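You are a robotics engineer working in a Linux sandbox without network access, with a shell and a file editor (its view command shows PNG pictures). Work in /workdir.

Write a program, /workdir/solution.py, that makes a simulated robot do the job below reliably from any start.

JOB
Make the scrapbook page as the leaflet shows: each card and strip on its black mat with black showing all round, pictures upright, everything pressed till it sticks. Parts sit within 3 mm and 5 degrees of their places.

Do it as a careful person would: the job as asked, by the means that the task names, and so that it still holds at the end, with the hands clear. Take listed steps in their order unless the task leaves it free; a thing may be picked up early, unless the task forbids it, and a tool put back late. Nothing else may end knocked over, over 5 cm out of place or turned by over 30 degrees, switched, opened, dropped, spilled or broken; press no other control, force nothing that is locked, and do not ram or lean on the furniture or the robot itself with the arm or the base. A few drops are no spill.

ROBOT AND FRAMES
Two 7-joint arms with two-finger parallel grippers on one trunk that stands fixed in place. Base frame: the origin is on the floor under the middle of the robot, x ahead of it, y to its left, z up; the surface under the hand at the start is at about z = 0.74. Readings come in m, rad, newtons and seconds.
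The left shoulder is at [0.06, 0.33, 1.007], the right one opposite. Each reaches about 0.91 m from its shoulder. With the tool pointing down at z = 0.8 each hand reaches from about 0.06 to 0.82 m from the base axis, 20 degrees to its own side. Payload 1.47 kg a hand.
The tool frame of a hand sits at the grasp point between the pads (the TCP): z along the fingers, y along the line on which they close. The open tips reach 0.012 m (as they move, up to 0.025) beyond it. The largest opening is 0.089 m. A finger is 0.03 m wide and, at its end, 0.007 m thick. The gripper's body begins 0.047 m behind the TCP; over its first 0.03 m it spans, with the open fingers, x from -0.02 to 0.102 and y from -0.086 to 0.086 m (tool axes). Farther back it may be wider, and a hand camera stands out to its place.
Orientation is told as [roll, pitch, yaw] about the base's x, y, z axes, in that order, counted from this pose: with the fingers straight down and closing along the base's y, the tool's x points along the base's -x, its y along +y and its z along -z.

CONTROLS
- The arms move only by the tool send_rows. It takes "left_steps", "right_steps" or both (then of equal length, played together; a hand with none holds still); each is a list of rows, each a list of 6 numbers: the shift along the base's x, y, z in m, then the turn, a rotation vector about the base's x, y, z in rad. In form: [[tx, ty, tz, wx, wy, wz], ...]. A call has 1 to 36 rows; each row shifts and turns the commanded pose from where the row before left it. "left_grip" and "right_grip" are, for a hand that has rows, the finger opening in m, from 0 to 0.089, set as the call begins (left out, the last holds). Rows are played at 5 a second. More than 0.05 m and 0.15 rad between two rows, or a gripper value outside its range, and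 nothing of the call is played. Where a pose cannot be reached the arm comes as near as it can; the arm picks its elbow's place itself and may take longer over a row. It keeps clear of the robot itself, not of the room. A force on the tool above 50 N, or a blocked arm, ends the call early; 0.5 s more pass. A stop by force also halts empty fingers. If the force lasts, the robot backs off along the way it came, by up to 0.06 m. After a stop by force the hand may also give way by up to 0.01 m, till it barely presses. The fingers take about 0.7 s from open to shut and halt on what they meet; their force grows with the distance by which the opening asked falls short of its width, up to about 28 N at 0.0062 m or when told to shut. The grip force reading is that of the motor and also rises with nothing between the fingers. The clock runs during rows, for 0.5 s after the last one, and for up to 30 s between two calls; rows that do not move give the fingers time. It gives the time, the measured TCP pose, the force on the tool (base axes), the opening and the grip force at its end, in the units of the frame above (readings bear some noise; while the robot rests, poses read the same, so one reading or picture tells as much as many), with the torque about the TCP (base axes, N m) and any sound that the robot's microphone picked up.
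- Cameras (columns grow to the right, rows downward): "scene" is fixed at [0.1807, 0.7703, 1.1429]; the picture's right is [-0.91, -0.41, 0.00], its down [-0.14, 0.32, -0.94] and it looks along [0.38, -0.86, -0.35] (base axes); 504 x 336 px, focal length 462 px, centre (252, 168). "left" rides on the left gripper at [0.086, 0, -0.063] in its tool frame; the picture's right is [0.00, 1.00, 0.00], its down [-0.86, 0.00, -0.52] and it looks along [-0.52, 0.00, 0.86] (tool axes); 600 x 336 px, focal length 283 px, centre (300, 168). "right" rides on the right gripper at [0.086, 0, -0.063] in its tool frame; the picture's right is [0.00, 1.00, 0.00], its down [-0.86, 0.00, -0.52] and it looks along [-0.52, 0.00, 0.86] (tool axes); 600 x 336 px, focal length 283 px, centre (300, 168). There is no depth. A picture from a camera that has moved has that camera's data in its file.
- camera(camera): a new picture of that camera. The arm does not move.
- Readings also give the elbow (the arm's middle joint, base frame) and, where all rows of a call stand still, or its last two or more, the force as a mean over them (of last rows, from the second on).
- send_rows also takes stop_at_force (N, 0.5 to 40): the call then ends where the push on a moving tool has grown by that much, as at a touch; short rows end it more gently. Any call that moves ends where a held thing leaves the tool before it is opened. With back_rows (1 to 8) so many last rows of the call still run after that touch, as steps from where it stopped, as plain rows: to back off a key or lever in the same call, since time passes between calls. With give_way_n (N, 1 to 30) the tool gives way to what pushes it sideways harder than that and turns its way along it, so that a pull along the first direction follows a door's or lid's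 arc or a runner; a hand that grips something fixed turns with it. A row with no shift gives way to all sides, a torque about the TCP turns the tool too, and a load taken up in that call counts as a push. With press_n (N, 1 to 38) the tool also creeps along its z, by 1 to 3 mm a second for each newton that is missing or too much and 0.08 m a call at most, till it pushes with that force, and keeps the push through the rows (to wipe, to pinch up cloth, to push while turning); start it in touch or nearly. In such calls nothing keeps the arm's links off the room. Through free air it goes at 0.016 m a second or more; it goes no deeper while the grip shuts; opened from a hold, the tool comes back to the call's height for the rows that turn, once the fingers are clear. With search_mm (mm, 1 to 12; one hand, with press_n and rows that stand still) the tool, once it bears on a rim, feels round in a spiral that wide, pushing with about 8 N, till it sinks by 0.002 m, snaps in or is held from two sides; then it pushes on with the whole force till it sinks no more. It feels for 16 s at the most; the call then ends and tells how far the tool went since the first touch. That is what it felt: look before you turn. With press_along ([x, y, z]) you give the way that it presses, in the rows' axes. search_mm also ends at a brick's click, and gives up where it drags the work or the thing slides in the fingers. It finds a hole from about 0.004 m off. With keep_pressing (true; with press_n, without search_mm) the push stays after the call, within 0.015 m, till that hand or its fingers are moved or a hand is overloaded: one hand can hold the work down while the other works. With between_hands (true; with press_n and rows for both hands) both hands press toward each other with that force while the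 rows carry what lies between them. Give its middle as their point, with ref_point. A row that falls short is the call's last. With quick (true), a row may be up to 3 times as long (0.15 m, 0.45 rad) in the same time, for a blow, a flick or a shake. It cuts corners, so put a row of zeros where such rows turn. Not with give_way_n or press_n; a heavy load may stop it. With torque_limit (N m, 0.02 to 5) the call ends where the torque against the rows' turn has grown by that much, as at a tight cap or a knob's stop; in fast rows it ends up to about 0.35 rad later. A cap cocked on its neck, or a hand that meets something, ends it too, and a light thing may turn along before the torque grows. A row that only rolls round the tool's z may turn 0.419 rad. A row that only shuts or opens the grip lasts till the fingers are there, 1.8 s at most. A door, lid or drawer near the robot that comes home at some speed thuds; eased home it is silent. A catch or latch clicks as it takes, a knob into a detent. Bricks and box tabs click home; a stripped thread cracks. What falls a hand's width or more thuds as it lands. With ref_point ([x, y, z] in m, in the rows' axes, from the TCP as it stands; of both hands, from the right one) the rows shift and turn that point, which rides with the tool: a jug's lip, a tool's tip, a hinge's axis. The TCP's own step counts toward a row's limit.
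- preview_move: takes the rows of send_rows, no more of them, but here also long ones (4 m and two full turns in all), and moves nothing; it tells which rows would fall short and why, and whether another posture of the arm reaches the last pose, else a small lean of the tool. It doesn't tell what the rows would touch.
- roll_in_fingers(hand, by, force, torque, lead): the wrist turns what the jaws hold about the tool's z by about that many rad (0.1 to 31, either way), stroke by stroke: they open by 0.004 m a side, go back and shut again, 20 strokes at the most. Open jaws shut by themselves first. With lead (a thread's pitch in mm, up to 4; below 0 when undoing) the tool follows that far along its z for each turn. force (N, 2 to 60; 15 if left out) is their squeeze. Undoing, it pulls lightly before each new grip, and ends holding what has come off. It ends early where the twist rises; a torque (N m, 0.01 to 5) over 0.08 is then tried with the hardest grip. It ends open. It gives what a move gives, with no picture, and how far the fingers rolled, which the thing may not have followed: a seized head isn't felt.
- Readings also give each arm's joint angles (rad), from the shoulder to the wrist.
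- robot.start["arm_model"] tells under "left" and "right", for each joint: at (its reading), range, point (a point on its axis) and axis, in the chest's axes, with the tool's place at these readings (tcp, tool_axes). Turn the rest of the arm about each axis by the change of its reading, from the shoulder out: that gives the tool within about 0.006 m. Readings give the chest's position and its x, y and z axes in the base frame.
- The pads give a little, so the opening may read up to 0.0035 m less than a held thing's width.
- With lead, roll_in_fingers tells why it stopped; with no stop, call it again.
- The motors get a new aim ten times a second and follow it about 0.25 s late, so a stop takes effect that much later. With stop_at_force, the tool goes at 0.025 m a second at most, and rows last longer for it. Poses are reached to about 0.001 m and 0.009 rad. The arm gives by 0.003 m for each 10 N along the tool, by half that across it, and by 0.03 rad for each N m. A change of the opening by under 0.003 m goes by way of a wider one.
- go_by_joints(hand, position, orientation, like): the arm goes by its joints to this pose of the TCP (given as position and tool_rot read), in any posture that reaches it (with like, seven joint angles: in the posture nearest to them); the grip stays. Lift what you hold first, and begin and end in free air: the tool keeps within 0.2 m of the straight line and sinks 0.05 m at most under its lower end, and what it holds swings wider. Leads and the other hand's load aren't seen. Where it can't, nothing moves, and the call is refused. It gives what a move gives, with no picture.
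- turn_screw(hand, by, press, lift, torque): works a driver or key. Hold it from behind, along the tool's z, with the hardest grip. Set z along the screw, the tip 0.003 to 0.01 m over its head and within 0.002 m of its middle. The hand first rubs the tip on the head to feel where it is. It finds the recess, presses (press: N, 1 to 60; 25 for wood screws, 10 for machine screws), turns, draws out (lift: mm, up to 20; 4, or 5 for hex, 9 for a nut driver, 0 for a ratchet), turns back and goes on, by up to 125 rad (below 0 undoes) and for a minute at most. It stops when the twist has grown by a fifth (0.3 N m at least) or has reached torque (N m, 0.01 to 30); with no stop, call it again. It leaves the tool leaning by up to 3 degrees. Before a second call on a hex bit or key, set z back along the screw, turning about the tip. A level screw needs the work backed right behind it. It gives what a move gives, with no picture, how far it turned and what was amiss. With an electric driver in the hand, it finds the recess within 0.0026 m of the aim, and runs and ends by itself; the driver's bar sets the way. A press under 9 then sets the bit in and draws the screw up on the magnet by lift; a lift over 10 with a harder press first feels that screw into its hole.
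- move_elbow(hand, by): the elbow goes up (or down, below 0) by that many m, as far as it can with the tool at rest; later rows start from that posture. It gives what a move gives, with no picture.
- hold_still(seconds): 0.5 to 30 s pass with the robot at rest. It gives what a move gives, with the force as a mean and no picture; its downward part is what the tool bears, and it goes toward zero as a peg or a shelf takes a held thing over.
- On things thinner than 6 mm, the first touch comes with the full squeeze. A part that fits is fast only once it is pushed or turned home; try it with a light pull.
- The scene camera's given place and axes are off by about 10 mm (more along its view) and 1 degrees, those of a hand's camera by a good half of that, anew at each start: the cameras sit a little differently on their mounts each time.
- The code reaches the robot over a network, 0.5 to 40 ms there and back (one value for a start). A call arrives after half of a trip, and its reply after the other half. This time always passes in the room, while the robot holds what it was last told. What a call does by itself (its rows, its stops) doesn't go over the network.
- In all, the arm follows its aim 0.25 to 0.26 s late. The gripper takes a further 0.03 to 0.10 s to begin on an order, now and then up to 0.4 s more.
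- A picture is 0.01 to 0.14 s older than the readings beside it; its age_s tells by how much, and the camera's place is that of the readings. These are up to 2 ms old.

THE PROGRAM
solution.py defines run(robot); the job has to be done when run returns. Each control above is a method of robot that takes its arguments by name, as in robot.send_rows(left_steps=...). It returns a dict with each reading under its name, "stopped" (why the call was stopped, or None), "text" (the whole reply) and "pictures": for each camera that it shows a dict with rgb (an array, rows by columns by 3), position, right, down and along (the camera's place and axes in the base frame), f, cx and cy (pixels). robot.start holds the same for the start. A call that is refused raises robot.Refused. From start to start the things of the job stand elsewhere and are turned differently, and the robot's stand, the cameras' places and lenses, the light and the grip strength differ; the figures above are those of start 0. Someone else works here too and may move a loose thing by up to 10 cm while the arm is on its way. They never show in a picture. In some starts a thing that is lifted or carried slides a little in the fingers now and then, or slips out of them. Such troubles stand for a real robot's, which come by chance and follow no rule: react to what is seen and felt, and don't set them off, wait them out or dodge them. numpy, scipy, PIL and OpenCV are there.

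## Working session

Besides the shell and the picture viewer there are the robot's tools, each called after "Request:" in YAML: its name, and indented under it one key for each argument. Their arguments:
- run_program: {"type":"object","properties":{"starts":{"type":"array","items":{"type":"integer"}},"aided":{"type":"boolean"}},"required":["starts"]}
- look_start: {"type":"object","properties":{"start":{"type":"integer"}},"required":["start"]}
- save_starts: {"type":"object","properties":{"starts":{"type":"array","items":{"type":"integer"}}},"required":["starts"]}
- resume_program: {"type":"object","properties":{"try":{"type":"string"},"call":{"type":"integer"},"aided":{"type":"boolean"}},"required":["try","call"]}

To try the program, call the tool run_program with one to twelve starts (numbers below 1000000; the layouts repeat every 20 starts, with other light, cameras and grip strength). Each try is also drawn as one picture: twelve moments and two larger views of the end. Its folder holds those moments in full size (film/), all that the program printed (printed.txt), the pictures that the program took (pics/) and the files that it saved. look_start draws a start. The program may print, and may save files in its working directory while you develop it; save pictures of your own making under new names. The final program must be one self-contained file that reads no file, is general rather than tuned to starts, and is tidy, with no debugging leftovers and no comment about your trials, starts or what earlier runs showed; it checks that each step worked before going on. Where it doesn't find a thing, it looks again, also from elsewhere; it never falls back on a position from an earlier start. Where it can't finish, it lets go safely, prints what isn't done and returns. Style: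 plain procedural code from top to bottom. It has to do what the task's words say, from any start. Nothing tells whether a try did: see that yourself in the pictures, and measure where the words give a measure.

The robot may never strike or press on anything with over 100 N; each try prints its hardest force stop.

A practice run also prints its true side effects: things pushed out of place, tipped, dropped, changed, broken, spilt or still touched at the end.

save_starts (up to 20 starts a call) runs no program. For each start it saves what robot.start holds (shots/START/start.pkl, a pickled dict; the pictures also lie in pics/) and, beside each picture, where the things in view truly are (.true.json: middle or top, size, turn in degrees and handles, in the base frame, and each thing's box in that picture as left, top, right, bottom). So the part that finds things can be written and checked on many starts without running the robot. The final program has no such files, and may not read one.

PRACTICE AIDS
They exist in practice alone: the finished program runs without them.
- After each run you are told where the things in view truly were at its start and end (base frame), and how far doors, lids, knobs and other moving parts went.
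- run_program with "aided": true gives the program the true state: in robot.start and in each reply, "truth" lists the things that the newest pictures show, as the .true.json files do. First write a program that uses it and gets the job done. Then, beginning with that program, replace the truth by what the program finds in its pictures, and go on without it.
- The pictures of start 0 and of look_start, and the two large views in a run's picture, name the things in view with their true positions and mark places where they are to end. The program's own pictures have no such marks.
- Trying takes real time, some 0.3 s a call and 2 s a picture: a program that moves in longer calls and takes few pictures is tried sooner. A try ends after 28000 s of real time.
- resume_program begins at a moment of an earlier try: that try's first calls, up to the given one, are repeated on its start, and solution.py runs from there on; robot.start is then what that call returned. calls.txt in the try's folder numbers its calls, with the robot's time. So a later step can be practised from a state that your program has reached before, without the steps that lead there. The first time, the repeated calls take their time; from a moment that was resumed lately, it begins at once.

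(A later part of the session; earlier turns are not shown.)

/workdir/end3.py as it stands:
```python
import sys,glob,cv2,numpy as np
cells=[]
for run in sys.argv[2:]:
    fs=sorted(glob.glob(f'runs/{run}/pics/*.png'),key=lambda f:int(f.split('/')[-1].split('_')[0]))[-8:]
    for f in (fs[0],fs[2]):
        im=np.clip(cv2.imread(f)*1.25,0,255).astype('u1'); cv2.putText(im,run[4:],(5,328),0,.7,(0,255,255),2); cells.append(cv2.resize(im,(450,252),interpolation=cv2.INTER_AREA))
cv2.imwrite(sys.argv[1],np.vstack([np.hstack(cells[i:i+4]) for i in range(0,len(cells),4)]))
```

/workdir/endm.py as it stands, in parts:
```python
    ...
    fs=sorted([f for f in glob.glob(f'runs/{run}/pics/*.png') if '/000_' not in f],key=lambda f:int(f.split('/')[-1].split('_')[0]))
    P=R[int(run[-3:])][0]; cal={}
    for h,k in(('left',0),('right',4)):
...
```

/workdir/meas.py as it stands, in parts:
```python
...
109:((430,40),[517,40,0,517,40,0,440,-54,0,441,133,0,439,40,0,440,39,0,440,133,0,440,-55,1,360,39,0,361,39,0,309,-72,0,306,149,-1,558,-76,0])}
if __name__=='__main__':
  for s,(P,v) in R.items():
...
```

View /workdir/v/e1.png

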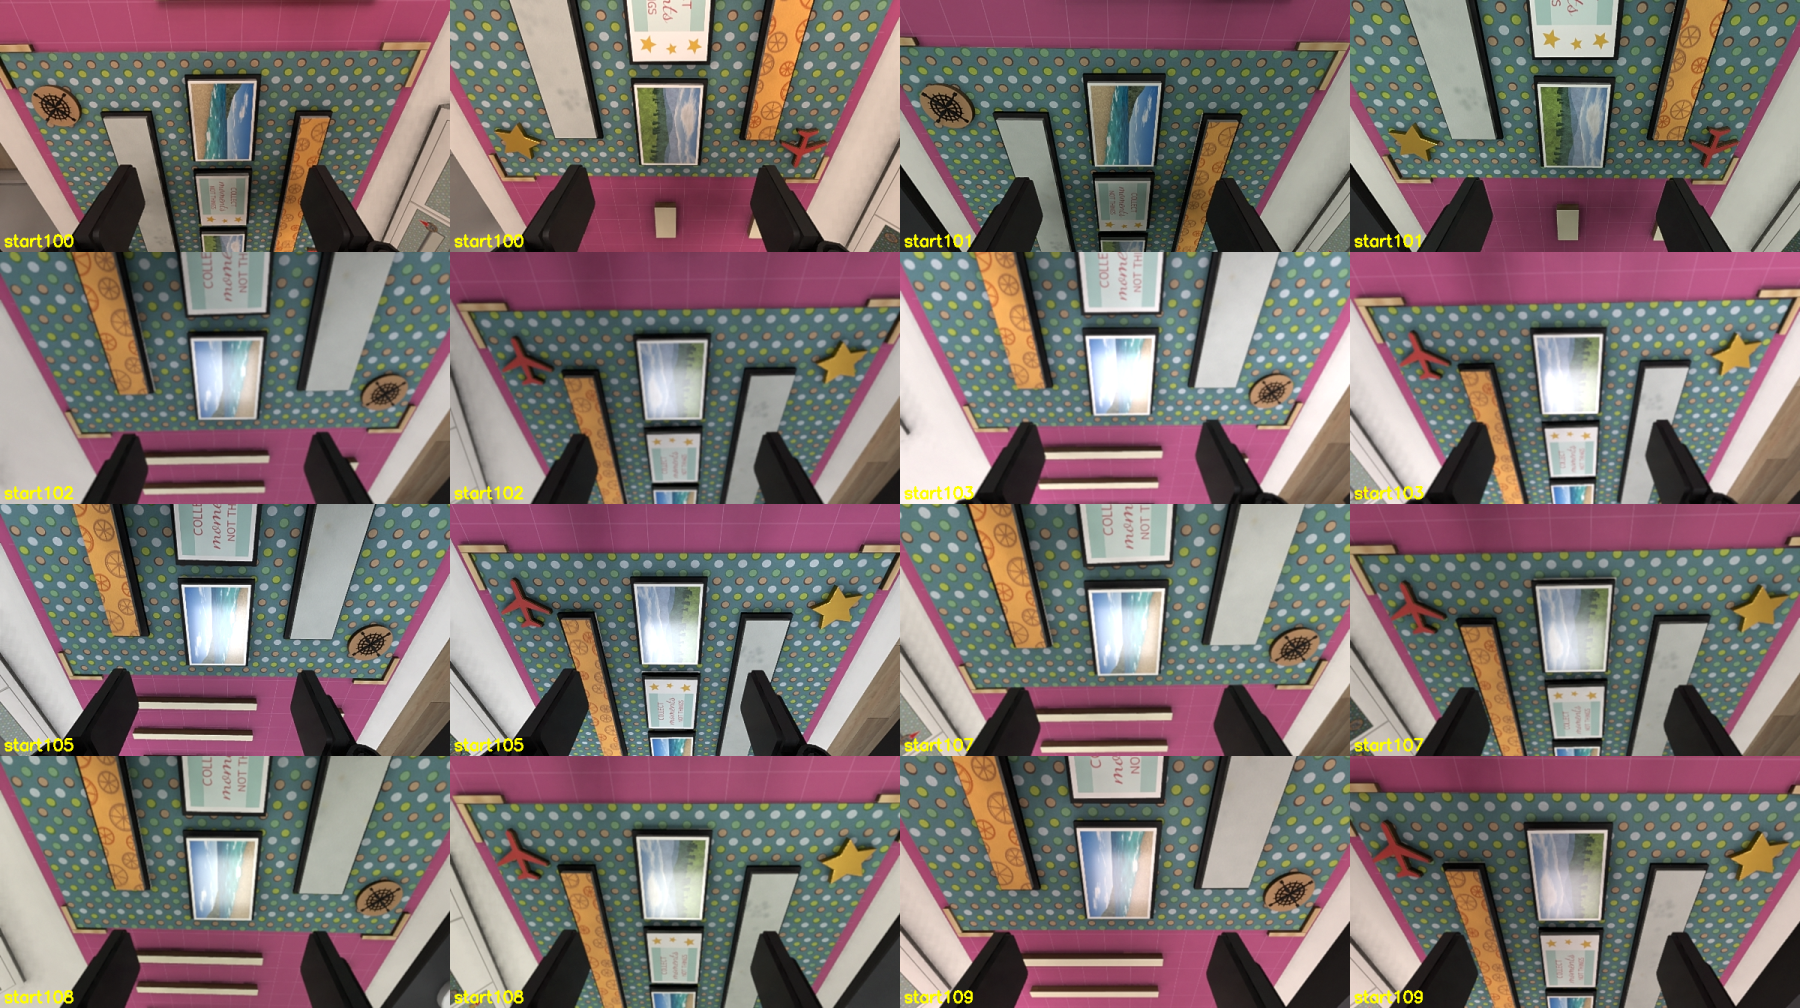

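Request:
run_program:
  starts: [1110,2111,3112,4113,5114,6115,7116,8117,9118,10119]

```text
start 1110: the program ran to its end; ended at 1010 s after 810 calls; force stops 0; side effects: none; picture: runs/069_start1110/film.png
truly, at the start (base frame, m): thin black strip middle [0.57, 0.335, 0.756], turned 0.0 degrees; orange pattern strip middle [0.57, 0.28, 0.756], turned 0.0 degrees; small black mat middle [0.645, -0.242, 0.756], turned -90.0 degrees; small beach print middle [0.645, -0.128, 0.756], turned -90.0 degrees; small black mat middle [0.535, -0.242, 0.756], turned -90.0 degrees; motto card middle [0.535, -0.128, 0.756], turned -90.0 degrees; small black mat middle [0.425, -0.242, 0.756], turned -90.0 degrees; small hills print middle [0.425, -0.128, 0.756], turned -90.0 degrees; broad black strip middle [0.57, 0.464, 0.756], turned 0.0 degrees; grey marbled band middle [0.57, 0.396, 0.756], turned 0.0 degrees; gold chipboard star middle [0.412, 0.295, 0.757], turned -90.0 degrees; brown chipboard compass middle [0.41, 0.365, 0.756], turned -90.0 degrees; red chipboard aeroplane middle [0.41, 0.435, 0.757], turned -90.0 degrees; polka-dot album page middle [0.53, 0.09, 0.747], turned -90.0 degrees; pink project board middle [0.53, 0.09, 0.747], turned -90.0 degrees
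truly, at the end (base frame, m): thin black strip middle [0.616, 0.089, 0.75], turned -90.0 degrees; orange pattern strip middle [0.616, 0.09, 0.754], turned -90.0 degrees; small black mat middle [0.541, -0.003, 0.75], turned -89.0 degrees; small beach print middle [0.54, 0.184, 0.754], turned -90.0 degrees; small black mat middle [0.541, 0.09, 0.75], turned -90.0 degrees; motto card middle [0.541, 0.09, 0.754], turned -89.0 degrees; small black mat middle [0.541, 0.184, 0.75], turned -89.0 degrees; small hills print middle [0.541, -0.004, 0.754], turned -89.0 degrees; broad black strip middle [0.461, 0.09, 0.75], turned -90.0 degrees; grey marbled band middle [0.461, 0.09, 0.754], turned -90.0 degrees; gold chipboard star middle [0.408, -0.02, 0.75], turned -90.0 degrees; brown chipboard compass middle [0.407, 0.199, 0.75], turned -92.0 degrees; red chipboard aeroplane middle [0.658, -0.025, 0.75], turned -90.0 degrees
The compass was not seen to stay down; pressing it again.
The page is finished.

start 2111: the program ran to its end; ended at 1079 s after 905 calls; force stops 0; side effects: none; picture: runs/069_start2111/film.png
truly, at the start (base frame, m): thin black strip middle [0.47, 0.285, 0.756], turned 0.0 degrees; orange pattern strip middle [0.47, 0.23, 0.756], turned 0.0 degrees; small black mat middle [0.545, -0.292, 0.756], turned -90.0 degrees; small beach print middle [0.545, -0.178, 0.756], turned -90.0 degrees; small black mat middle [0.435, -0.292, 0.756], turned -90.0 degrees; motto card middle [0.435, -0.178, 0.756], turned -90.0 degrees; small black mat middle [0.325, -0.292, 0.756], turned -90.0 degrees; small hills print middle [0.325, -0.178, 0.756], turned -90.0 degrees; broad black strip middle [0.47, 0.414, 0.756], turned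 0.0 degrees; grey marbled band middle [0.47, 0.346, 0.756], turned 0.0 degrees; gold chipboard star middle [0.312, 0.245, 0.757], turned -90.0 degrees; brown chipboard compass middle [0.31, 0.315, 0.756], turned -90.0 degrees; red chipboard aeroplane middle [0.31, 0.385, 0.757], turned -90.0 degrees; polka-dot album page middle [0.43, 0.04, 0.747], turned -90.0 degrees; pink project board middle [0.43, 0.04, 0.747], turned -90.0 degrees; scrapbook page leaflet middle [0.744, -0.002, 0.873], turned -96.0 degrees
truly, at the end (base frame, m): thin black strip middle [0.517, 0.039, 0.75], turned -90.0 degrees; orange pattern strip middle [0.517, 0.04, 0.754], turned -90.0 degrees; small black mat middle [0.441, -0.054, 0.75], turned -90.0 degrees; small beach print middle [0.441, 0.134, 0.754], turned -89.0 degrees; small black mat middle [0.441, 0.134, 0.75], turned -89.0 degrees; motto card middle [0.44, 0.04, 0.754], turned -90.0 degrees; small black mat middle [0.44, 0.041, 0.75], turned -90.0 degrees; small hills print middle [0.441, -0.054, 0.754], turned -90.0 degrees; broad black strip middle [0.36, 0.04, 0.75], turned -90.0 degrees; grey marbled band middle [0.36, 0.04, 0.754], turned -90.0 degrees; gold chipboard star middle [0.308, -0.07, 0.75], turned -90.0 degrees; brown chipboard compass middle [0.306, 0.151, 0.75], turned -90.0 degrees; red chipboard aeroplane middle [0.557, -0.074, 0.75], turned -90.0 degrees
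The broad black strip was not seen to stay down; pressing it again.
The star slipped out of the fingers.
The page is finished.

start 3112: the program ran to its end; ended at 982 s after 836 calls; force stops 0; side effects: none; picture: runs/069_start3112/film.png
truly, at the start (base frame, m): thin black strip middle [0.52, 0.185, 0.756], turned 0.0 degrees; orange pattern strip middle [0.52, 0.13, 0.756], turned 0.0 degrees; small black mat middle [0.595, -0.392, 0.756], turned -90.0 degrees; small beach print middle [0.595, -0.278, 0.756], turned -90.0 degrees; small black mat middle [0.485, -0.392, 0.756], turned -90.0 degrees; motto card middle [0.485, -0.278, 0.756], turned -90.0 degrees; small black mat middle [0.375, -0.392, 0.756], turned -90.0 degrees; small hills print middle [0.375, -0.278, 0.756], turned -90.0 degrees; broad black strip middle [0.52, 0.314, 0.756], turned 0.0 degrees; grey marbled band middle [0.52, 0.246, 0.756], turned 0.0 degrees; gold chipboard star middle [0.362, 0.145, 0.757], turned -90.0 degrees; brown chipboard compass middle [0.36, 0.215, 0.756], turned -90.0 degrees; red chipboard aeroplane middle [0.36, 0.285, 0.757], turned -90.0 degrees; polka-dot album page middle [0.48, -0.06, 0.747], turned -90.0 degrees; pink project board middle [0.48, -0.06, 0.747], turned -90.0 degrees
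truly, at the end (base frame, m): thin black strip middle [0.567, -0.06, 0.75], turned -90.0 degrees; orange pattern strip middle [0.567, -0.059, 0.754], turned -90.0 degrees; small black mat middle [0.491, -0.153, 0.75], turned -90.0 degrees; small beach print middle [0.491, 0.034, 0.754], turned -89.0 degrees; small black mat middle [0.49, 0.035, 0.75], turned -90.0 degrees; motto card middle [0.491, -0.06, 0.754], turned -90.0 degrees; small black mat middle [0.491, -0.059, 0.75], turned -90.0 degrees; small hills print middle [0.491, -0.154, 0.754], turned -90.0 degrees; broad black strip middle [0.411, -0.06, 0.75], turned -90.0 degrees; grey marbled band middle [0.412, -0.059, 0.754], turned -89.0 degrees; gold chipboard star middle [0.359, -0.171, 0.751], turned -90.0 degrees; brown chipboard compass middle [0.357, 0.051, 0.75], turned -91.0 degrees; red chipboard aeroplane middle [0.608, -0.174, 0.75], turned -89.0 degrees
The page is finished.

start 4113: the program ran to its end; ended at 948 s after 775 calls; force stops 0; side effects: none; picture: runs/069_start4113/film.png
truly, at the start (base frame, m): thin black strip middle [0.42, 0.285, 0.756], turned 0.0 degrees; orange pattern strip middle [0.42, 0.23, 0.756], turned 0.0 degrees; small black mat middle [0.495, -0.292, 0.756], turned -90.0 degrees; small beach print middle [0.495, -0.178, 0.756], turned -90.0 degrees; small black mat middle [0.385, -0.292, 0.756], turned -90.0 degrees; motto card middle [0.385, -0.178, 0.756], turned -90.0 degrees; small black mat middle [0.275, -0.292, 0.756], turned -90.0 degrees; small hills print middle [0.275, -0.178, 0.756], turned -90.0 degrees; broad black strip middle [0.42, 0.414, 0.756], turned 0.0 degrees; grey marbled band middle [0.42, 0.346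, 0.756], turned 0.0 degrees; gold chipboard star middle [0.262, 0.245, 0.757], turned -90.0 degrees; brown chipboard compass middle [0.26, 0.315, 0.756], turned -90.0 degrees; red chipboard aeroplane middle [0.26, 0.385, 0.757], turned -90.0 degrees; scrapbook page leaflet middle [0.707, 0.044, 0.873], turned -89.0 degrees; polka-dot album page middle [0.38, 0.04, 0.747], turned -90.0 degrees; pink project board middle [0.38, 0.04, 0.747], turned -90.0 degrees
truly, at the end (base frame, m): thin black strip middle [0.467, 0.04, 0.75], turned -90.0 degrees; orange pattern strip middle [0.467, 0.04, 0.754], turned -90.0 degrees; small black mat middle [0.391, -0.054, 0.75], turned -89.0 degrees; small beach print middle [0.391, 0.135, 0.754], turned -89.0 degrees; small black mat middle [0.391, 0.04, 0.75], turned -90.0 degrees; motto card middle [0.39, 0.039, 0.754], turned -89.0 degrees; small black mat middle [0.391, 0.134, 0.75], turned -90.0 degrees; small hills print middle [0.391, -0.054, 0.754], turned -90.0 degrees; broad black strip middle [0.311, 0.039, 0.75], turned -90.0 degrees; grey marbled band middle [0.311, 0.039, 0.754], turned -90.0 degrees; gold chipboard star middle [0.259, -0.071, 0.75], turned -90.0 degrees; brown chipboard compass middle [0.256, 0.149, 0.75], turned -89.0 degrees; red chipboard aeroplane middle [0.508, -0.074, 0.751], turned -90.0 degrees
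The page is finished.

start 5114: the program ran to its end; ended at 1023 s after 838 calls; force stops 0; side effects: none; picture: runs/069_start5114/film.png
truly, at the start (base frame, m): thin black strip middle [0.62, 0.185, 0.756], turned 0.0 degrees; orange pattern strip middle [0.62, 0.13, 0.756], turned 0.0 degrees; small black mat middle [0.695, -0.392, 0.756], turned -90.0 degrees; small beach print middle [0.695, -0.278, 0.756], turned -90.0 degrees; small black mat middle [0.585, -0.392, 0.756], turned -90.0 degrees; motto card middle [0.585, -0.278, 0.756], turned -90.0 degrees; small black mat middle [0.475, -0.392, 0.756], turned -90.0 degrees; small hills print middle [0.475, -0.278, 0.756], turned -90.0 degrees; broad black strip middle [0.62, 0.314, 0.756], turned 0.0 degrees; grey marbled band middle [0.62, 0.246, 0.756], turned 0.0 degrees; gold chipboard star middle [0.462, 0.145, 0.757], turned -90.0 degrees; brown chipboard compass middle [0.46, 0.215, 0.756], turned -90.0 degrees; red chipboard aeroplane middle [0.46, 0.285, 0.757], turned -90.0 degrees; polka-dot album page middle [0.58, -0.06, 0.747], turned -90.0 degrees; pink project board middle [0.58, -0.06, 0.747], turned -90.0 degrees
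truly, at the end (base frame, m): thin black strip middle [0.667, -0.06, 0.75], turned -90.0 degrees; orange pattern strip middle [0.667, -0.061, 0.754], turned -90.0 degrees; small black mat middle [0.591, -0.153, 0.75], turned -90.0 degrees; small beach print middle [0.591, 0.036, 0.754], turned -90.0 degrees; small black mat middle [0.591, 0.035, 0.75], turned -90.0 degrees; motto card middle [0.591, -0.06, 0.754], turned -91.0 degrees; small black mat middle [0.591, -0.059, 0.75], turned -90.0 degrees; small hills print middle [0.591, -0.154, 0.754], turned -90.0 degrees; broad black strip middle [0.511, -0.06, 0.75], turned -90.0 degrees; grey marbled band middle [0.511, -0.06, 0.754], turned -90.0 degrees; gold chipboard star middle [0.46, -0.17, 0.75], turned -91.0 degrees; brown chipboard compass middle [0.457, 0.05, 0.75], turned -92.0 degrees; red chipboard aeroplane middle [0.709, -0.174, 0.75], turned -90.0 degrees
The page is finished.

start 6115: the program ran to its end; ended at 1050 s after 872 calls; force stops 0; side effects: none; picture: runs/069_start6115/film.png
truly, at the start (base frame, m): thin black strip middle [0.52, 0.235, 0.756], turned 0.0 degrees; orange pattern strip middle [0.52, 0.18, 0.756], turned 0.0 degrees; small black mat middle [0.595, -0.342, 0.756], turned -90.0 degrees; small beach print middle [0.595, -0.228, 0.756], turned -90.0 degrees; small black mat middle [0.485, -0.342, 0.756], turned -90.0 degrees; motto card middle [0.485, -0.228, 0.756], turned -90.0 degrees; small black mat middle [0.375, -0.342, 0.756], turned -90.0 degrees; small hills print middle [0.375, -0.228, 0.756], turned -90.0 degrees; broad black strip middle [0.52, 0.364, 0.756], turned 0.0 degrees; grey marbled band middle [0.52, 0.296,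 0.756], turned 0.0 degrees; gold chipboard star middle [0.362, 0.195, 0.757], turned -90.0 degrees; brown chipboard compass middle [0.36, 0.265, 0.756], turned -90.0 degrees; red chipboard aeroplane middle [0.36, 0.335, 0.757], turned -90.0 degrees; polka-dot album page middle [0.48, -0.01, 0.747], turned -90.0 degrees; pink project board middle [0.48, -0.01, 0.747], turned -90.0 degrees
truly, at the end (base frame, m): thin black strip middle [0.566, -0.011, 0.75], turned -90.0 degrees; orange pattern strip middle [0.567, -0.011, 0.754], turned -90.0 degrees; small black mat middle [0.491, -0.104, 0.75], turned -89.0 degrees; small beach print middle [0.491, 0.083, 0.754], turned -89.0 degrees; small black mat middle [0.491, 0.083, 0.75], turned -90.0 degrees; motto card middle [0.49, -0.011, 0.754], turned -89.0 degrees; small black mat middle [0.49, -0.01, 0.75], turned -90.0 degrees; small hills print middle [0.491, -0.105, 0.754], turned -89.0 degrees; broad black strip middle [0.411, -0.011, 0.75], turned -90.0 degrees; grey marbled band middle [0.412, -0.011, 0.754], turned -90.0 degrees; brown chipboard compass middle [0.357, 0.098, 0.75], turned -91.0 degrees; red chipboard aeroplane middle [0.608, -0.125, 0.75], turned -89.0 degrees
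The left mat slipped out of the fingers.
The page is finished.

start 7116: the program ran to its end; ended at 1087 s after 919 calls; force stops 0; side effects: none; picture: runs/069_start7116/film.png
truly, at the start (base frame, m): thin black strip middle [0.52, 0.335, 0.756], turned 0.0 degrees; orange pattern strip middle [0.52, 0.28, 0.756], turned 0.0 degrees; small black mat middle [0.595, -0.242, 0.756], turned -90.0 degrees; small beach print middle [0.595, -0.128, 0.756], turned -90.0 degrees; small black mat middle [0.485, -0.242, 0.756], turned -90.0 degrees; motto card middle [0.485, -0.128, 0.756], turned -90.0 degrees; small black mat middle [0.375, -0.242, 0.756], turned -90.0 degrees; small hills print middle [0.375, -0.128, 0.756], turned -90.0 degrees; broad black strip middle [0.52, 0.464, 0.756], turned 0.0 degrees; grey marbled band middle [0.52, 0.396, 0.756], turned 0.0 degrees; gold chipboard star middle [0.362, 0.295, 0.757], turned -90.0 degrees; brown chipboard compass middle [0.36, 0.365, 0.756], turned -90.0 degrees; red chipboard aeroplane middle [0.36, 0.435, 0.757], turned -90.0 degrees; polka-dot album page middle [0.48, 0.09, 0.747], turned -90.0 degrees; pink project board middle [0.48, 0.09, 0.747], turned -90.0 degrees; scrapbook page leaflet middle [0.781, 0.216, 0.873], turned -93.0 degrees
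truly, at the end (base frame, m): thin black strip middle [0.567, 0.09, 0.75], turned -90.0 degrees; orange pattern strip middle [0.567, 0.09, 0.754], turned -90.0 degrees; small black mat middle [0.492, -0.003, 0.75], turned -89.0 degrees; small beach print middle [0.492, 0.186, 0.754], turned -90.0 degrees; small black mat middle [0.491, 0.091, 0.75], turned -90.0 degrees; motto card middle [0.491, 0.091, 0.754], turned -90.0 degrees; small black mat middle [0.491, 0.185, 0.75], turned -90.0 degrees; small hills print middle [0.491, -0.004, 0.754], turned -90.0 degrees; broad black strip middle [0.411, 0.09, 0.75], turned -90.0 degrees; grey marbled band middle [0.412, 0.09, 0.754], turned -90.0 degrees; gold chipboard star middle [0.359, -0.02, 0.75], turned -90.0 degrees; brown chipboard compass middle [0.357, 0.2, 0.75], turned -90.0 degrees
The aeroplane slipped out of the fingers.
The page is finished.

start 8117: the program ran to its end; ended at 981 s after 813 calls; force stops 0; side effects: none; picture: runs/069_start8117/film.png
truly, at the start (base frame, m): thin black strip middle [0.57, 0.185, 0.756], turned 0.0 degrees; orange pattern strip middle [0.57, 0.13, 0.756], turned 0.0 degrees; small black mat middle [0.645, -0.392, 0.756], turned -90.0 degrees; small beach print middle [0.645, -0.278, 0.756], turned -90.0 degrees; small black mat middle [0.535, -0.392, 0.756], turned -90.0 degrees; motto card middle [0.535, -0.278, 0.756], turned -90.0 degrees; small black mat middle [0.425, -0.392, 0.756], turned -90.0 degrees; small hills print middle [0.425, -0.278, 0.756], turned -90.0 degrees; broad black strip middle [0.57, 0.314, 0.756], turned 0.0 degrees; grey marbled band middle [0.57, 0.246, 0.756], turned 0.0 degrees; gold chipboard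 star middle [0.412, 0.145, 0.757], turned -90.0 degrees; brown chipboard compass middle [0.41, 0.215, 0.756], turned -90.0 degrees; red chipboard aeroplane middle [0.41, 0.285, 0.757], turned -90.0 degrees; polka-dot album page middle [0.53, -0.06, 0.747], turned -90.0 degrees; pink project board middle [0.53, -0.06, 0.747], turned -90.0 degrees
truly, at the end (base frame, m): thin black strip middle [0.616, -0.06, 0.75], turned -90.0 degrees; orange pattern strip middle [0.617, -0.06, 0.754], turned -90.0 degrees; small black mat middle [0.542, -0.153, 0.75], turned -90.0 degrees; small beach print middle [0.541, 0.035, 0.754], turned -89.0 degrees; small black mat middle [0.541, 0.034, 0.75], turned -90.0 degrees; motto card middle [0.542, -0.061, 0.754], turned -89.0 degrees; small black mat middle [0.541, -0.059, 0.75], turned -89.0 degrees; small hills print middle [0.542, -0.154, 0.754], turned -89.0 degrees; broad black strip middle [0.461, -0.059, 0.75], turned -90.0 degrees; grey marbled band middle [0.462, -0.059, 0.754], turned -90.0 degrees; gold chipboard star middle [0.41, -0.169, 0.75], turned -89.0 degrees; brown chipboard compass middle [0.407, 0.05, 0.75], turned -91.0 degrees; red chipboard aeroplane middle [0.658, -0.175, 0.75], turned -90.0 degrees
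The page is finished.

start 9118: the program ran to its end; ended at 1018 s after 848 calls; force stops 0; side effects: none; picture: runs/069_start9118/film.png
truly, at the start (base frame, m): thin black strip middle [0.62, 0.235, 0.756], turned 0.0 degrees; orange pattern strip middle [0.62, 0.18, 0.756], turned 0.0 degrees; small black mat middle [0.695, -0.342, 0.756], turned -90.0 degrees; small beach print middle [0.695, -0.228, 0.756], turned -90.0 degrees; small black mat middle [0.585, -0.342, 0.756], turned -90.0 degrees; motto card middle [0.585, -0.228, 0.756], turned -90.0 degrees; small black mat middle [0.475, -0.342, 0.756], turned -90.0 degrees; small hills print middle [0.475, -0.228, 0.756], turned -90.0 degrees; broad black strip middle [0.62, 0.364, 0.756], turned 0.0 degrees; grey marbled band middle [0.62, 0.296, 0.756], turned 0.0 degrees; gold chipboard star middle [0.462, 0.195, 0.757], turned -90.0 degrees; brown chipboard compass middle [0.46, 0.265, 0.756], turned -90.0 degrees; red chipboard aeroplane middle [0.46, 0.335, 0.757], turned -90.0 degrees; polka-dot album page middle [0.58, -0.01, 0.747], turned -90.0 degrees; pink project board middle [0.58, -0.01, 0.747], turned -90.0 degrees
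truly, at the end (base frame, m): thin black strip middle [0.667, -0.009, 0.75], turned -90.0 degrees; orange pattern strip middle [0.667, -0.009, 0.754], turned -90.0 degrees; small black mat middle [0.591, -0.102, 0.75], turned -90.0 degrees; small beach print middle [0.591, 0.085, 0.754], turned -90.0 degrees; small black mat middle [0.591, 0.086, 0.75], turned -89.0 degrees; motto card middle [0.591, -0.01, 0.754], turned -89.0 degrees; small black mat middle [0.591, -0.009, 0.75], turned -89.0 degrees; small hills print middle [0.591, -0.103, 0.754], turned -90.0 degrees; broad black strip middle [0.511, -0.01, 0.75], turned -90.0 degrees; grey marbled band middle [0.511, -0.009, 0.754], turned -90.0 degrees; gold chipboard star middle [0.46, -0.12, 0.751], turned -90.0 degrees; brown chipboard compass middle [0.456, 0.099, 0.75], turned -91.0 degrees
The page is finished.

start 10119: the program ran to its end; ended at 964 s after 785 calls; force stops 0; side effects: none; picture: runs/069_start10119/film.png
truly, at the start (base frame, m): thin black strip middle [0.42, 0.335, 0.756], turned 0.0 degrees; orange pattern strip middle [0.42, 0.28, 0.756], turned 0.0 degrees; small black mat middle [0.495, -0.242, 0.756], turned -90.0 degrees; small beach print middle [0.495, -0.128, 0.756], turned -90.0 degrees; small black mat middle [0.385, -0.242, 0.756], turned -90.0 degrees; motto card middle [0.385, -0.128, 0.756], turned -90.0 degrees; small black mat middle [0.275, -0.242, 0.756], turned -90.0 degrees; small hills print middle [0.275, -0.128, 0.756], turned -90.0 degrees; broad black strip middle [0.42, 0.464, 0.756], turned 0.0 degrees; grey marbled band middle [0.42, 0.396, 0.756], turned 0.0 degrees; gold chipboard star middle [0.262, 0.295, 0.757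], turned -90.0 degrees; brown chipboard compass middle [0.26, 0.365, 0.756], turned -90.0 degrees; red chipboard aeroplane middle [0.26, 0.435, 0.757], turned -90.0 degrees; polka-dot album page middle [0.38, 0.09, 0.747], turned -90.0 degrees; pink project board middle [0.38, 0.09, 0.747], turned -90.0 degrees; scrapbook page leaflet middle [0.706, 0.126, 0.873], turned -101.0 degrees
truly, at the end (base frame, m): thin black strip middle [0.467, 0.092, 0.75], turned -90.0 degrees; orange pattern strip middle [0.467, 0.091, 0.754], turned -90.0 degrees; small black mat middle [0.392, -0.003, 0.75], turned -90.0 degrees; small beach print middle [0.391, 0.184, 0.754], turned -90.0 degrees; small black mat middle [0.392, 0.09, 0.75], turned -89.0 degrees; motto card middle [0.391, 0.09, 0.754], turned -89.0 degrees; small black mat middle [0.392, 0.184, 0.75], turned -91.0 degrees; small hills print middle [0.391, -0.004, 0.754], turned -90.0 degrees; broad black strip middle [0.311, 0.091, 0.75], turned -90.0 degrees; grey marbled band middle [0.311, 0.09, 0.754], turned -90.0 degrees; gold chipboard star middle [0.259, -0.02, 0.75], turned -90.0 degrees; brown chipboard compass middle [0.258, 0.199, 0.75], turned -89.0 degrees; red chipboard aeroplane middle [0.509, -0.025, 0.75], turned -90.0 degrees
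The page is finished.
```

```bash
cd /workdir; md5sum solution.py final.py runs/068_start100/solution.py runs/069_start10119/solution.py
python3 - <<'E'
s=open('meas.py').read()
add='''R.update({1110:((530,90),[616,89,0,616,90,0,541,-3,1,540,184,0,541,90,0,541,90,1,541,184,1,541,-4,1,461,90,0,461,90,0,408,-20,0,407,199,-2,658,-25,0]),
2111:((430,40),[517,39,0,517,40,0,441,-54,0,441,134,1,440,41,0,440,40,0,441,134,1,441,-54,0,360,40,0,360,40,0,308,-70,0,306,151,0,557,-74,0]),
3112:((480,-60),[567,-60,0,567,-59,0,491,-153,0,491,34,1,491,-59,0,491,-60,0,490,35,0,491,-154,0,411,-60,0,412,-59,1,359,-171,0,357,51,-1,608,-174,1]),
4113:((380,40),[467,40,0,467,40,0,391,-54,1,391,135,1,391,40,0,390,39,1,391,134,0,391,-54,0,311,39,0,311,39,0,259,-71,0,256,149,1,508,-74,0]),
5114:((580,-60),[667,-60,0,667,-61,0,591,-153,0,591,36,0,591,-59,0,591,-60,-1,591,35,0,591,-154,0,511,-60,0,511,-60,0,460,-170,-1,457,50,-2,709,-174,0]),
6115:((480,-10),[566,-11,0,567,-11,0,491,-104,1,491,83,1,490,-10,0,490,-11,1,491,83,0,491,-105,1,411,-11,0,412,-11,0,n,n,n,357,98,-1,608,-125,1]),
7116:((480,90),[567,90,0,567,90,0,492,-3,1,492,186,0,491,91,0,491,91,0,491,185,0,491,-4,0,411,90,0,412,90,0,359,-20,0,357,200,0,n,n,n]),
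8117:((530,-60),[616,-60,0,617,-60,0,542,-153,0,541,35,1,541,-59,1,542,-61,1,541,34,0,542,-154,1,461,-59,0,462,-59,0,410,-169,1,407,50,-1,658,-175,0]),
9118:((580,-10),[667,-9,0,667,-9,0,591,-102,0,591,85,0,591,-9,1,591,-10,1,591,86,1,591,-103,0,511,-10,0,511,-9,0,460,-120,0,456,99,-1,n,n,n]),
10119:((380,90),[467,92,0,467,91,0,392,-3,0,391,184,0,392,90,1,391,90,1,392,184,-1,391,-4,0,311,91,0,311,90,0,259,-20,0,258,199,1,509,-25,0])})
'''
if 'R.update' not in s: open('meas.py','w').write(s.replace("if __name__",add+"if __name__"))
E
python3 meas.py | tail -10; sed -i 's/R\[int(run\[-3:\])\]/R[int(run.split("start")[1])]/' endm.py; python3 endm.py 069_start6115 069_start7116 069_start9118 | grep -E "aeroplane|compass|star off"
python3 end3.py v/e1.png 069_start{1110,2111,3112,4113,5114,6115,7116,8117,9118,10119}; cat runs/06[89]*/printed.txt | sort | uniq -c
```

```text
11f25d068e0ec1eb42712d4aa8d22799  solution.py
11f25d068e0ec1eb42712d4aa8d22799  final.py
11f25d068e0ec1eb42712d4aa8d22799  runs/068_start100/solution.py
11f25d068e0ec1eb42712d4aa8d22799  runs/069_start10119/solution.py
1110 worst vs page at start 1.4 (matR); common shift [ 0.7 -0.1] worst without it 1.1 turn 2.0 card vs mat 1.0
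2111 worst vs page at start 1.4 (thin); common shift [0.5 0.1] worst without it 1.2 turn 1.0 card vs mat 1.0
3112 worst vs page at start 2.2 (grey); common shift [1.  0.4] worst without it 1.4 turn 1.0 card vs mat 1.0
4113 worst vs page at start 1.5 (star); common shift [ 0.9 -0.3] worst without it 1.3 turn 1.0 card vs mat 1.0
5114 worst vs page at start 2.2 (beach); common shift [1.2 0.4] worst without it 1.7 turn 2.0 card vs mat 1.0
6115 worst vs page at start 2.2 (grey); common shift [ 0.8 -0.9] worst without it 1.2 turn 1.0 card vs mat 1.0
7116 worst vs page at start 2.8 (beach); common shift [1.3 0.5] worst without it 1.7 turn 1.0 card vs mat 1.0
8117 worst vs page at start 2.3 (star); common shift [1.3 0.4] worst without it 1.5 turn 1.0 card vs mat 2.0
9118 worst vs page at start 2.2 (matR); common shift [1.  0.8] worst without it 2.0 turn 1.0 card vs mat 1.0
10119 worst vs page at start 2.2 (thin); common shift [1.4 0.3] worst without it 1.8 turn 1.0 card vs mat 1.0
069_start6115 aeroplane off [-0.2  0.4] turn 0.6 page at [479.9 -13.4]
069_start6115 compass off [ 0.2 -1. ] turn -1.3 page at [481.2 -11.8]
069_start6115 star off [-0.3  1.4] turn 0.7 page at [480.4 -11.6]
069_start7116 aeroplane off [0.4 0. ] turn 0.3 page at [480.8  89.6]
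069_start7116 compass off [ 0.2 -0.4] turn -0.3 page at [480.6  88.8]
069_start7116 star off [ 0.1 -0.1] turn -0.3 page at [481.   89.1]
069_start9118 aeroplane off [-0.1  0.3] turn 0.3 page at [579.7  -9.7]
069_start9118 compass off [-0.5 -0.8] turn -0.8 page at [580.   -9.4]
069_start9118 star off [ 0.9 -0. ] turn 0.5 page at [579.9  -9.2]
      2 The aeroplane slipped out of the fingers.
      1 The aeroplane was not seen to stay down; pressing it again.
      1 The broad black strip was not seen to stay down; pressing it again.
      1 The compass was not seen to stay down; pressing it again.
      1 The left mat slipped out of the fingers.
      1 The orange strip was not seen to stay down; pressing it again.
     20 The page is finished.
      1 The star slipped out of the fingers.
      2 The thin black strip was not seen to stay down; pressing it again.
```

View /workdir/v/e1.png

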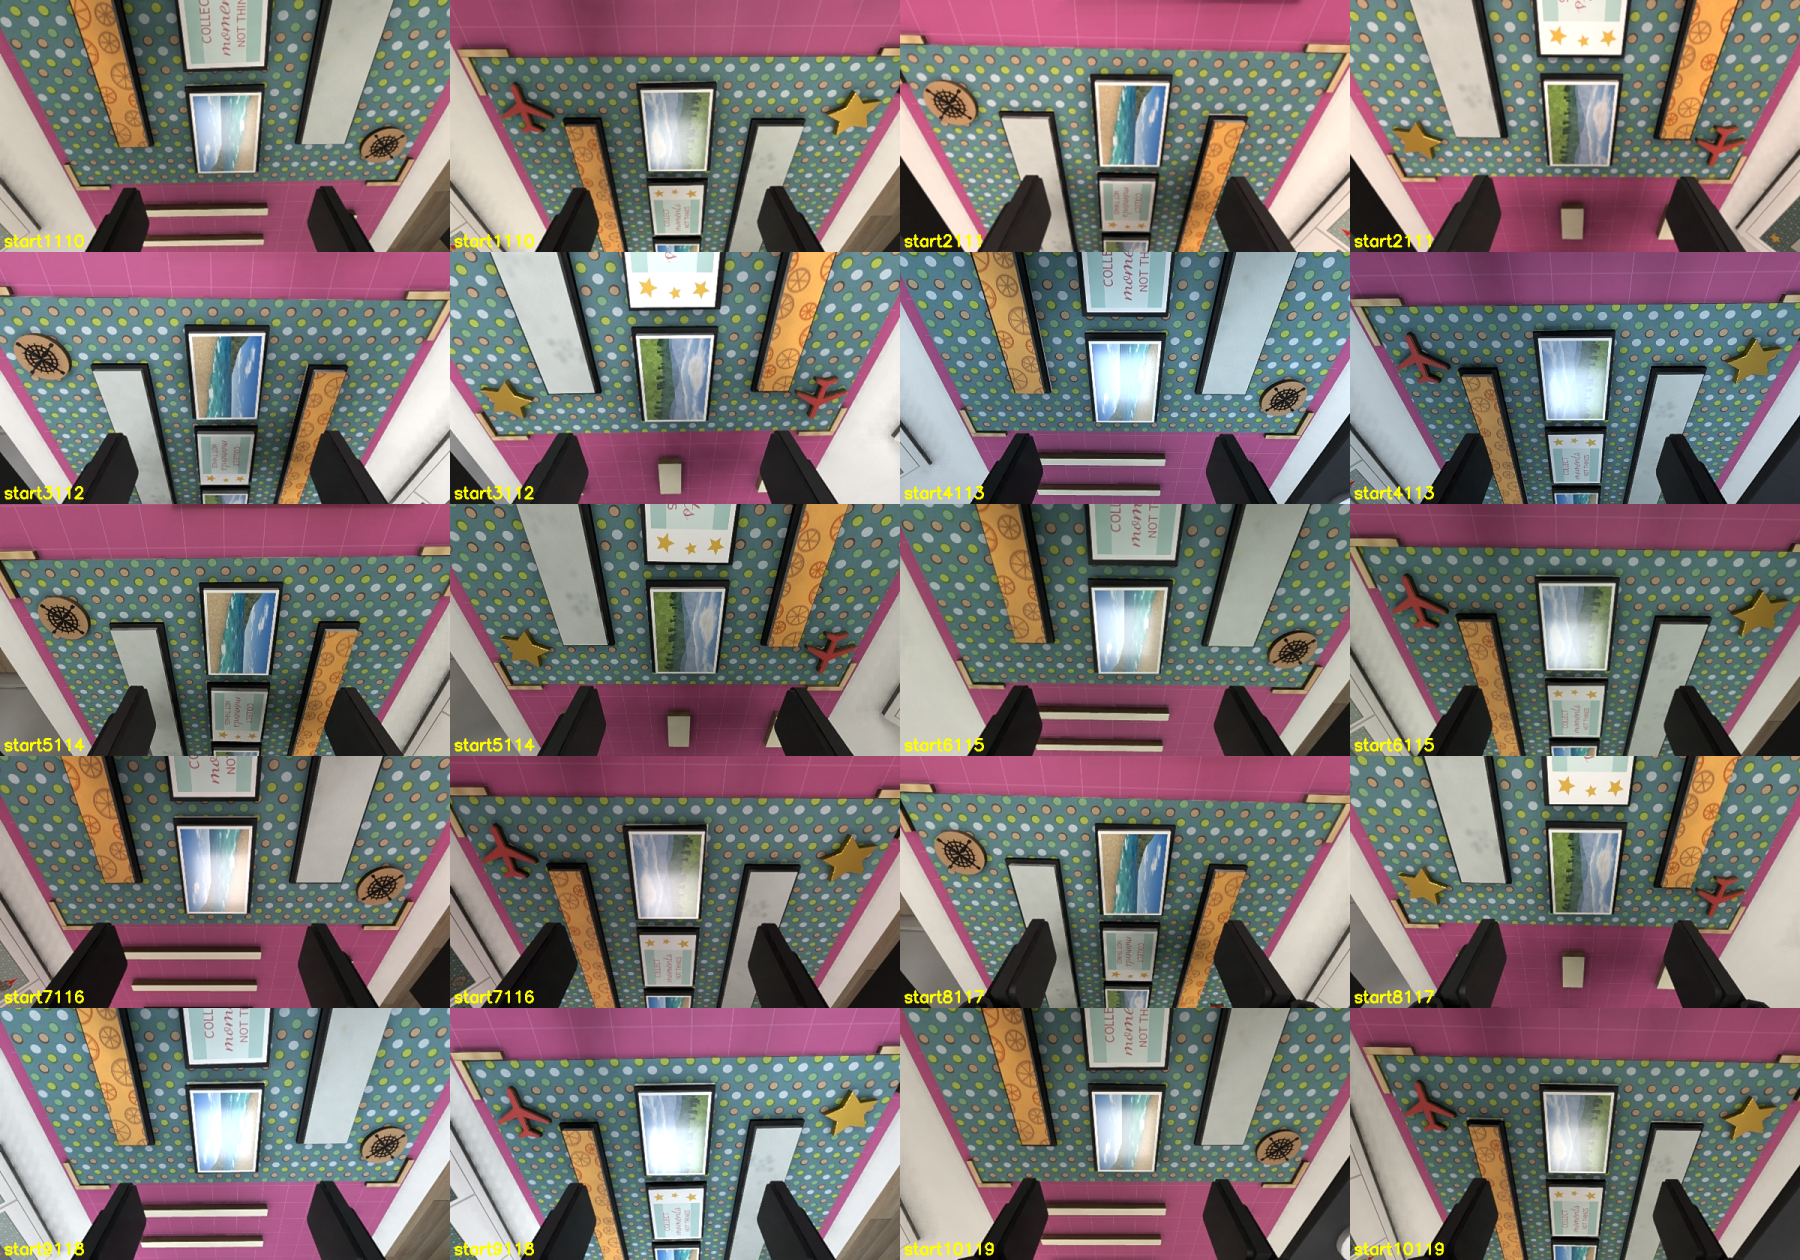

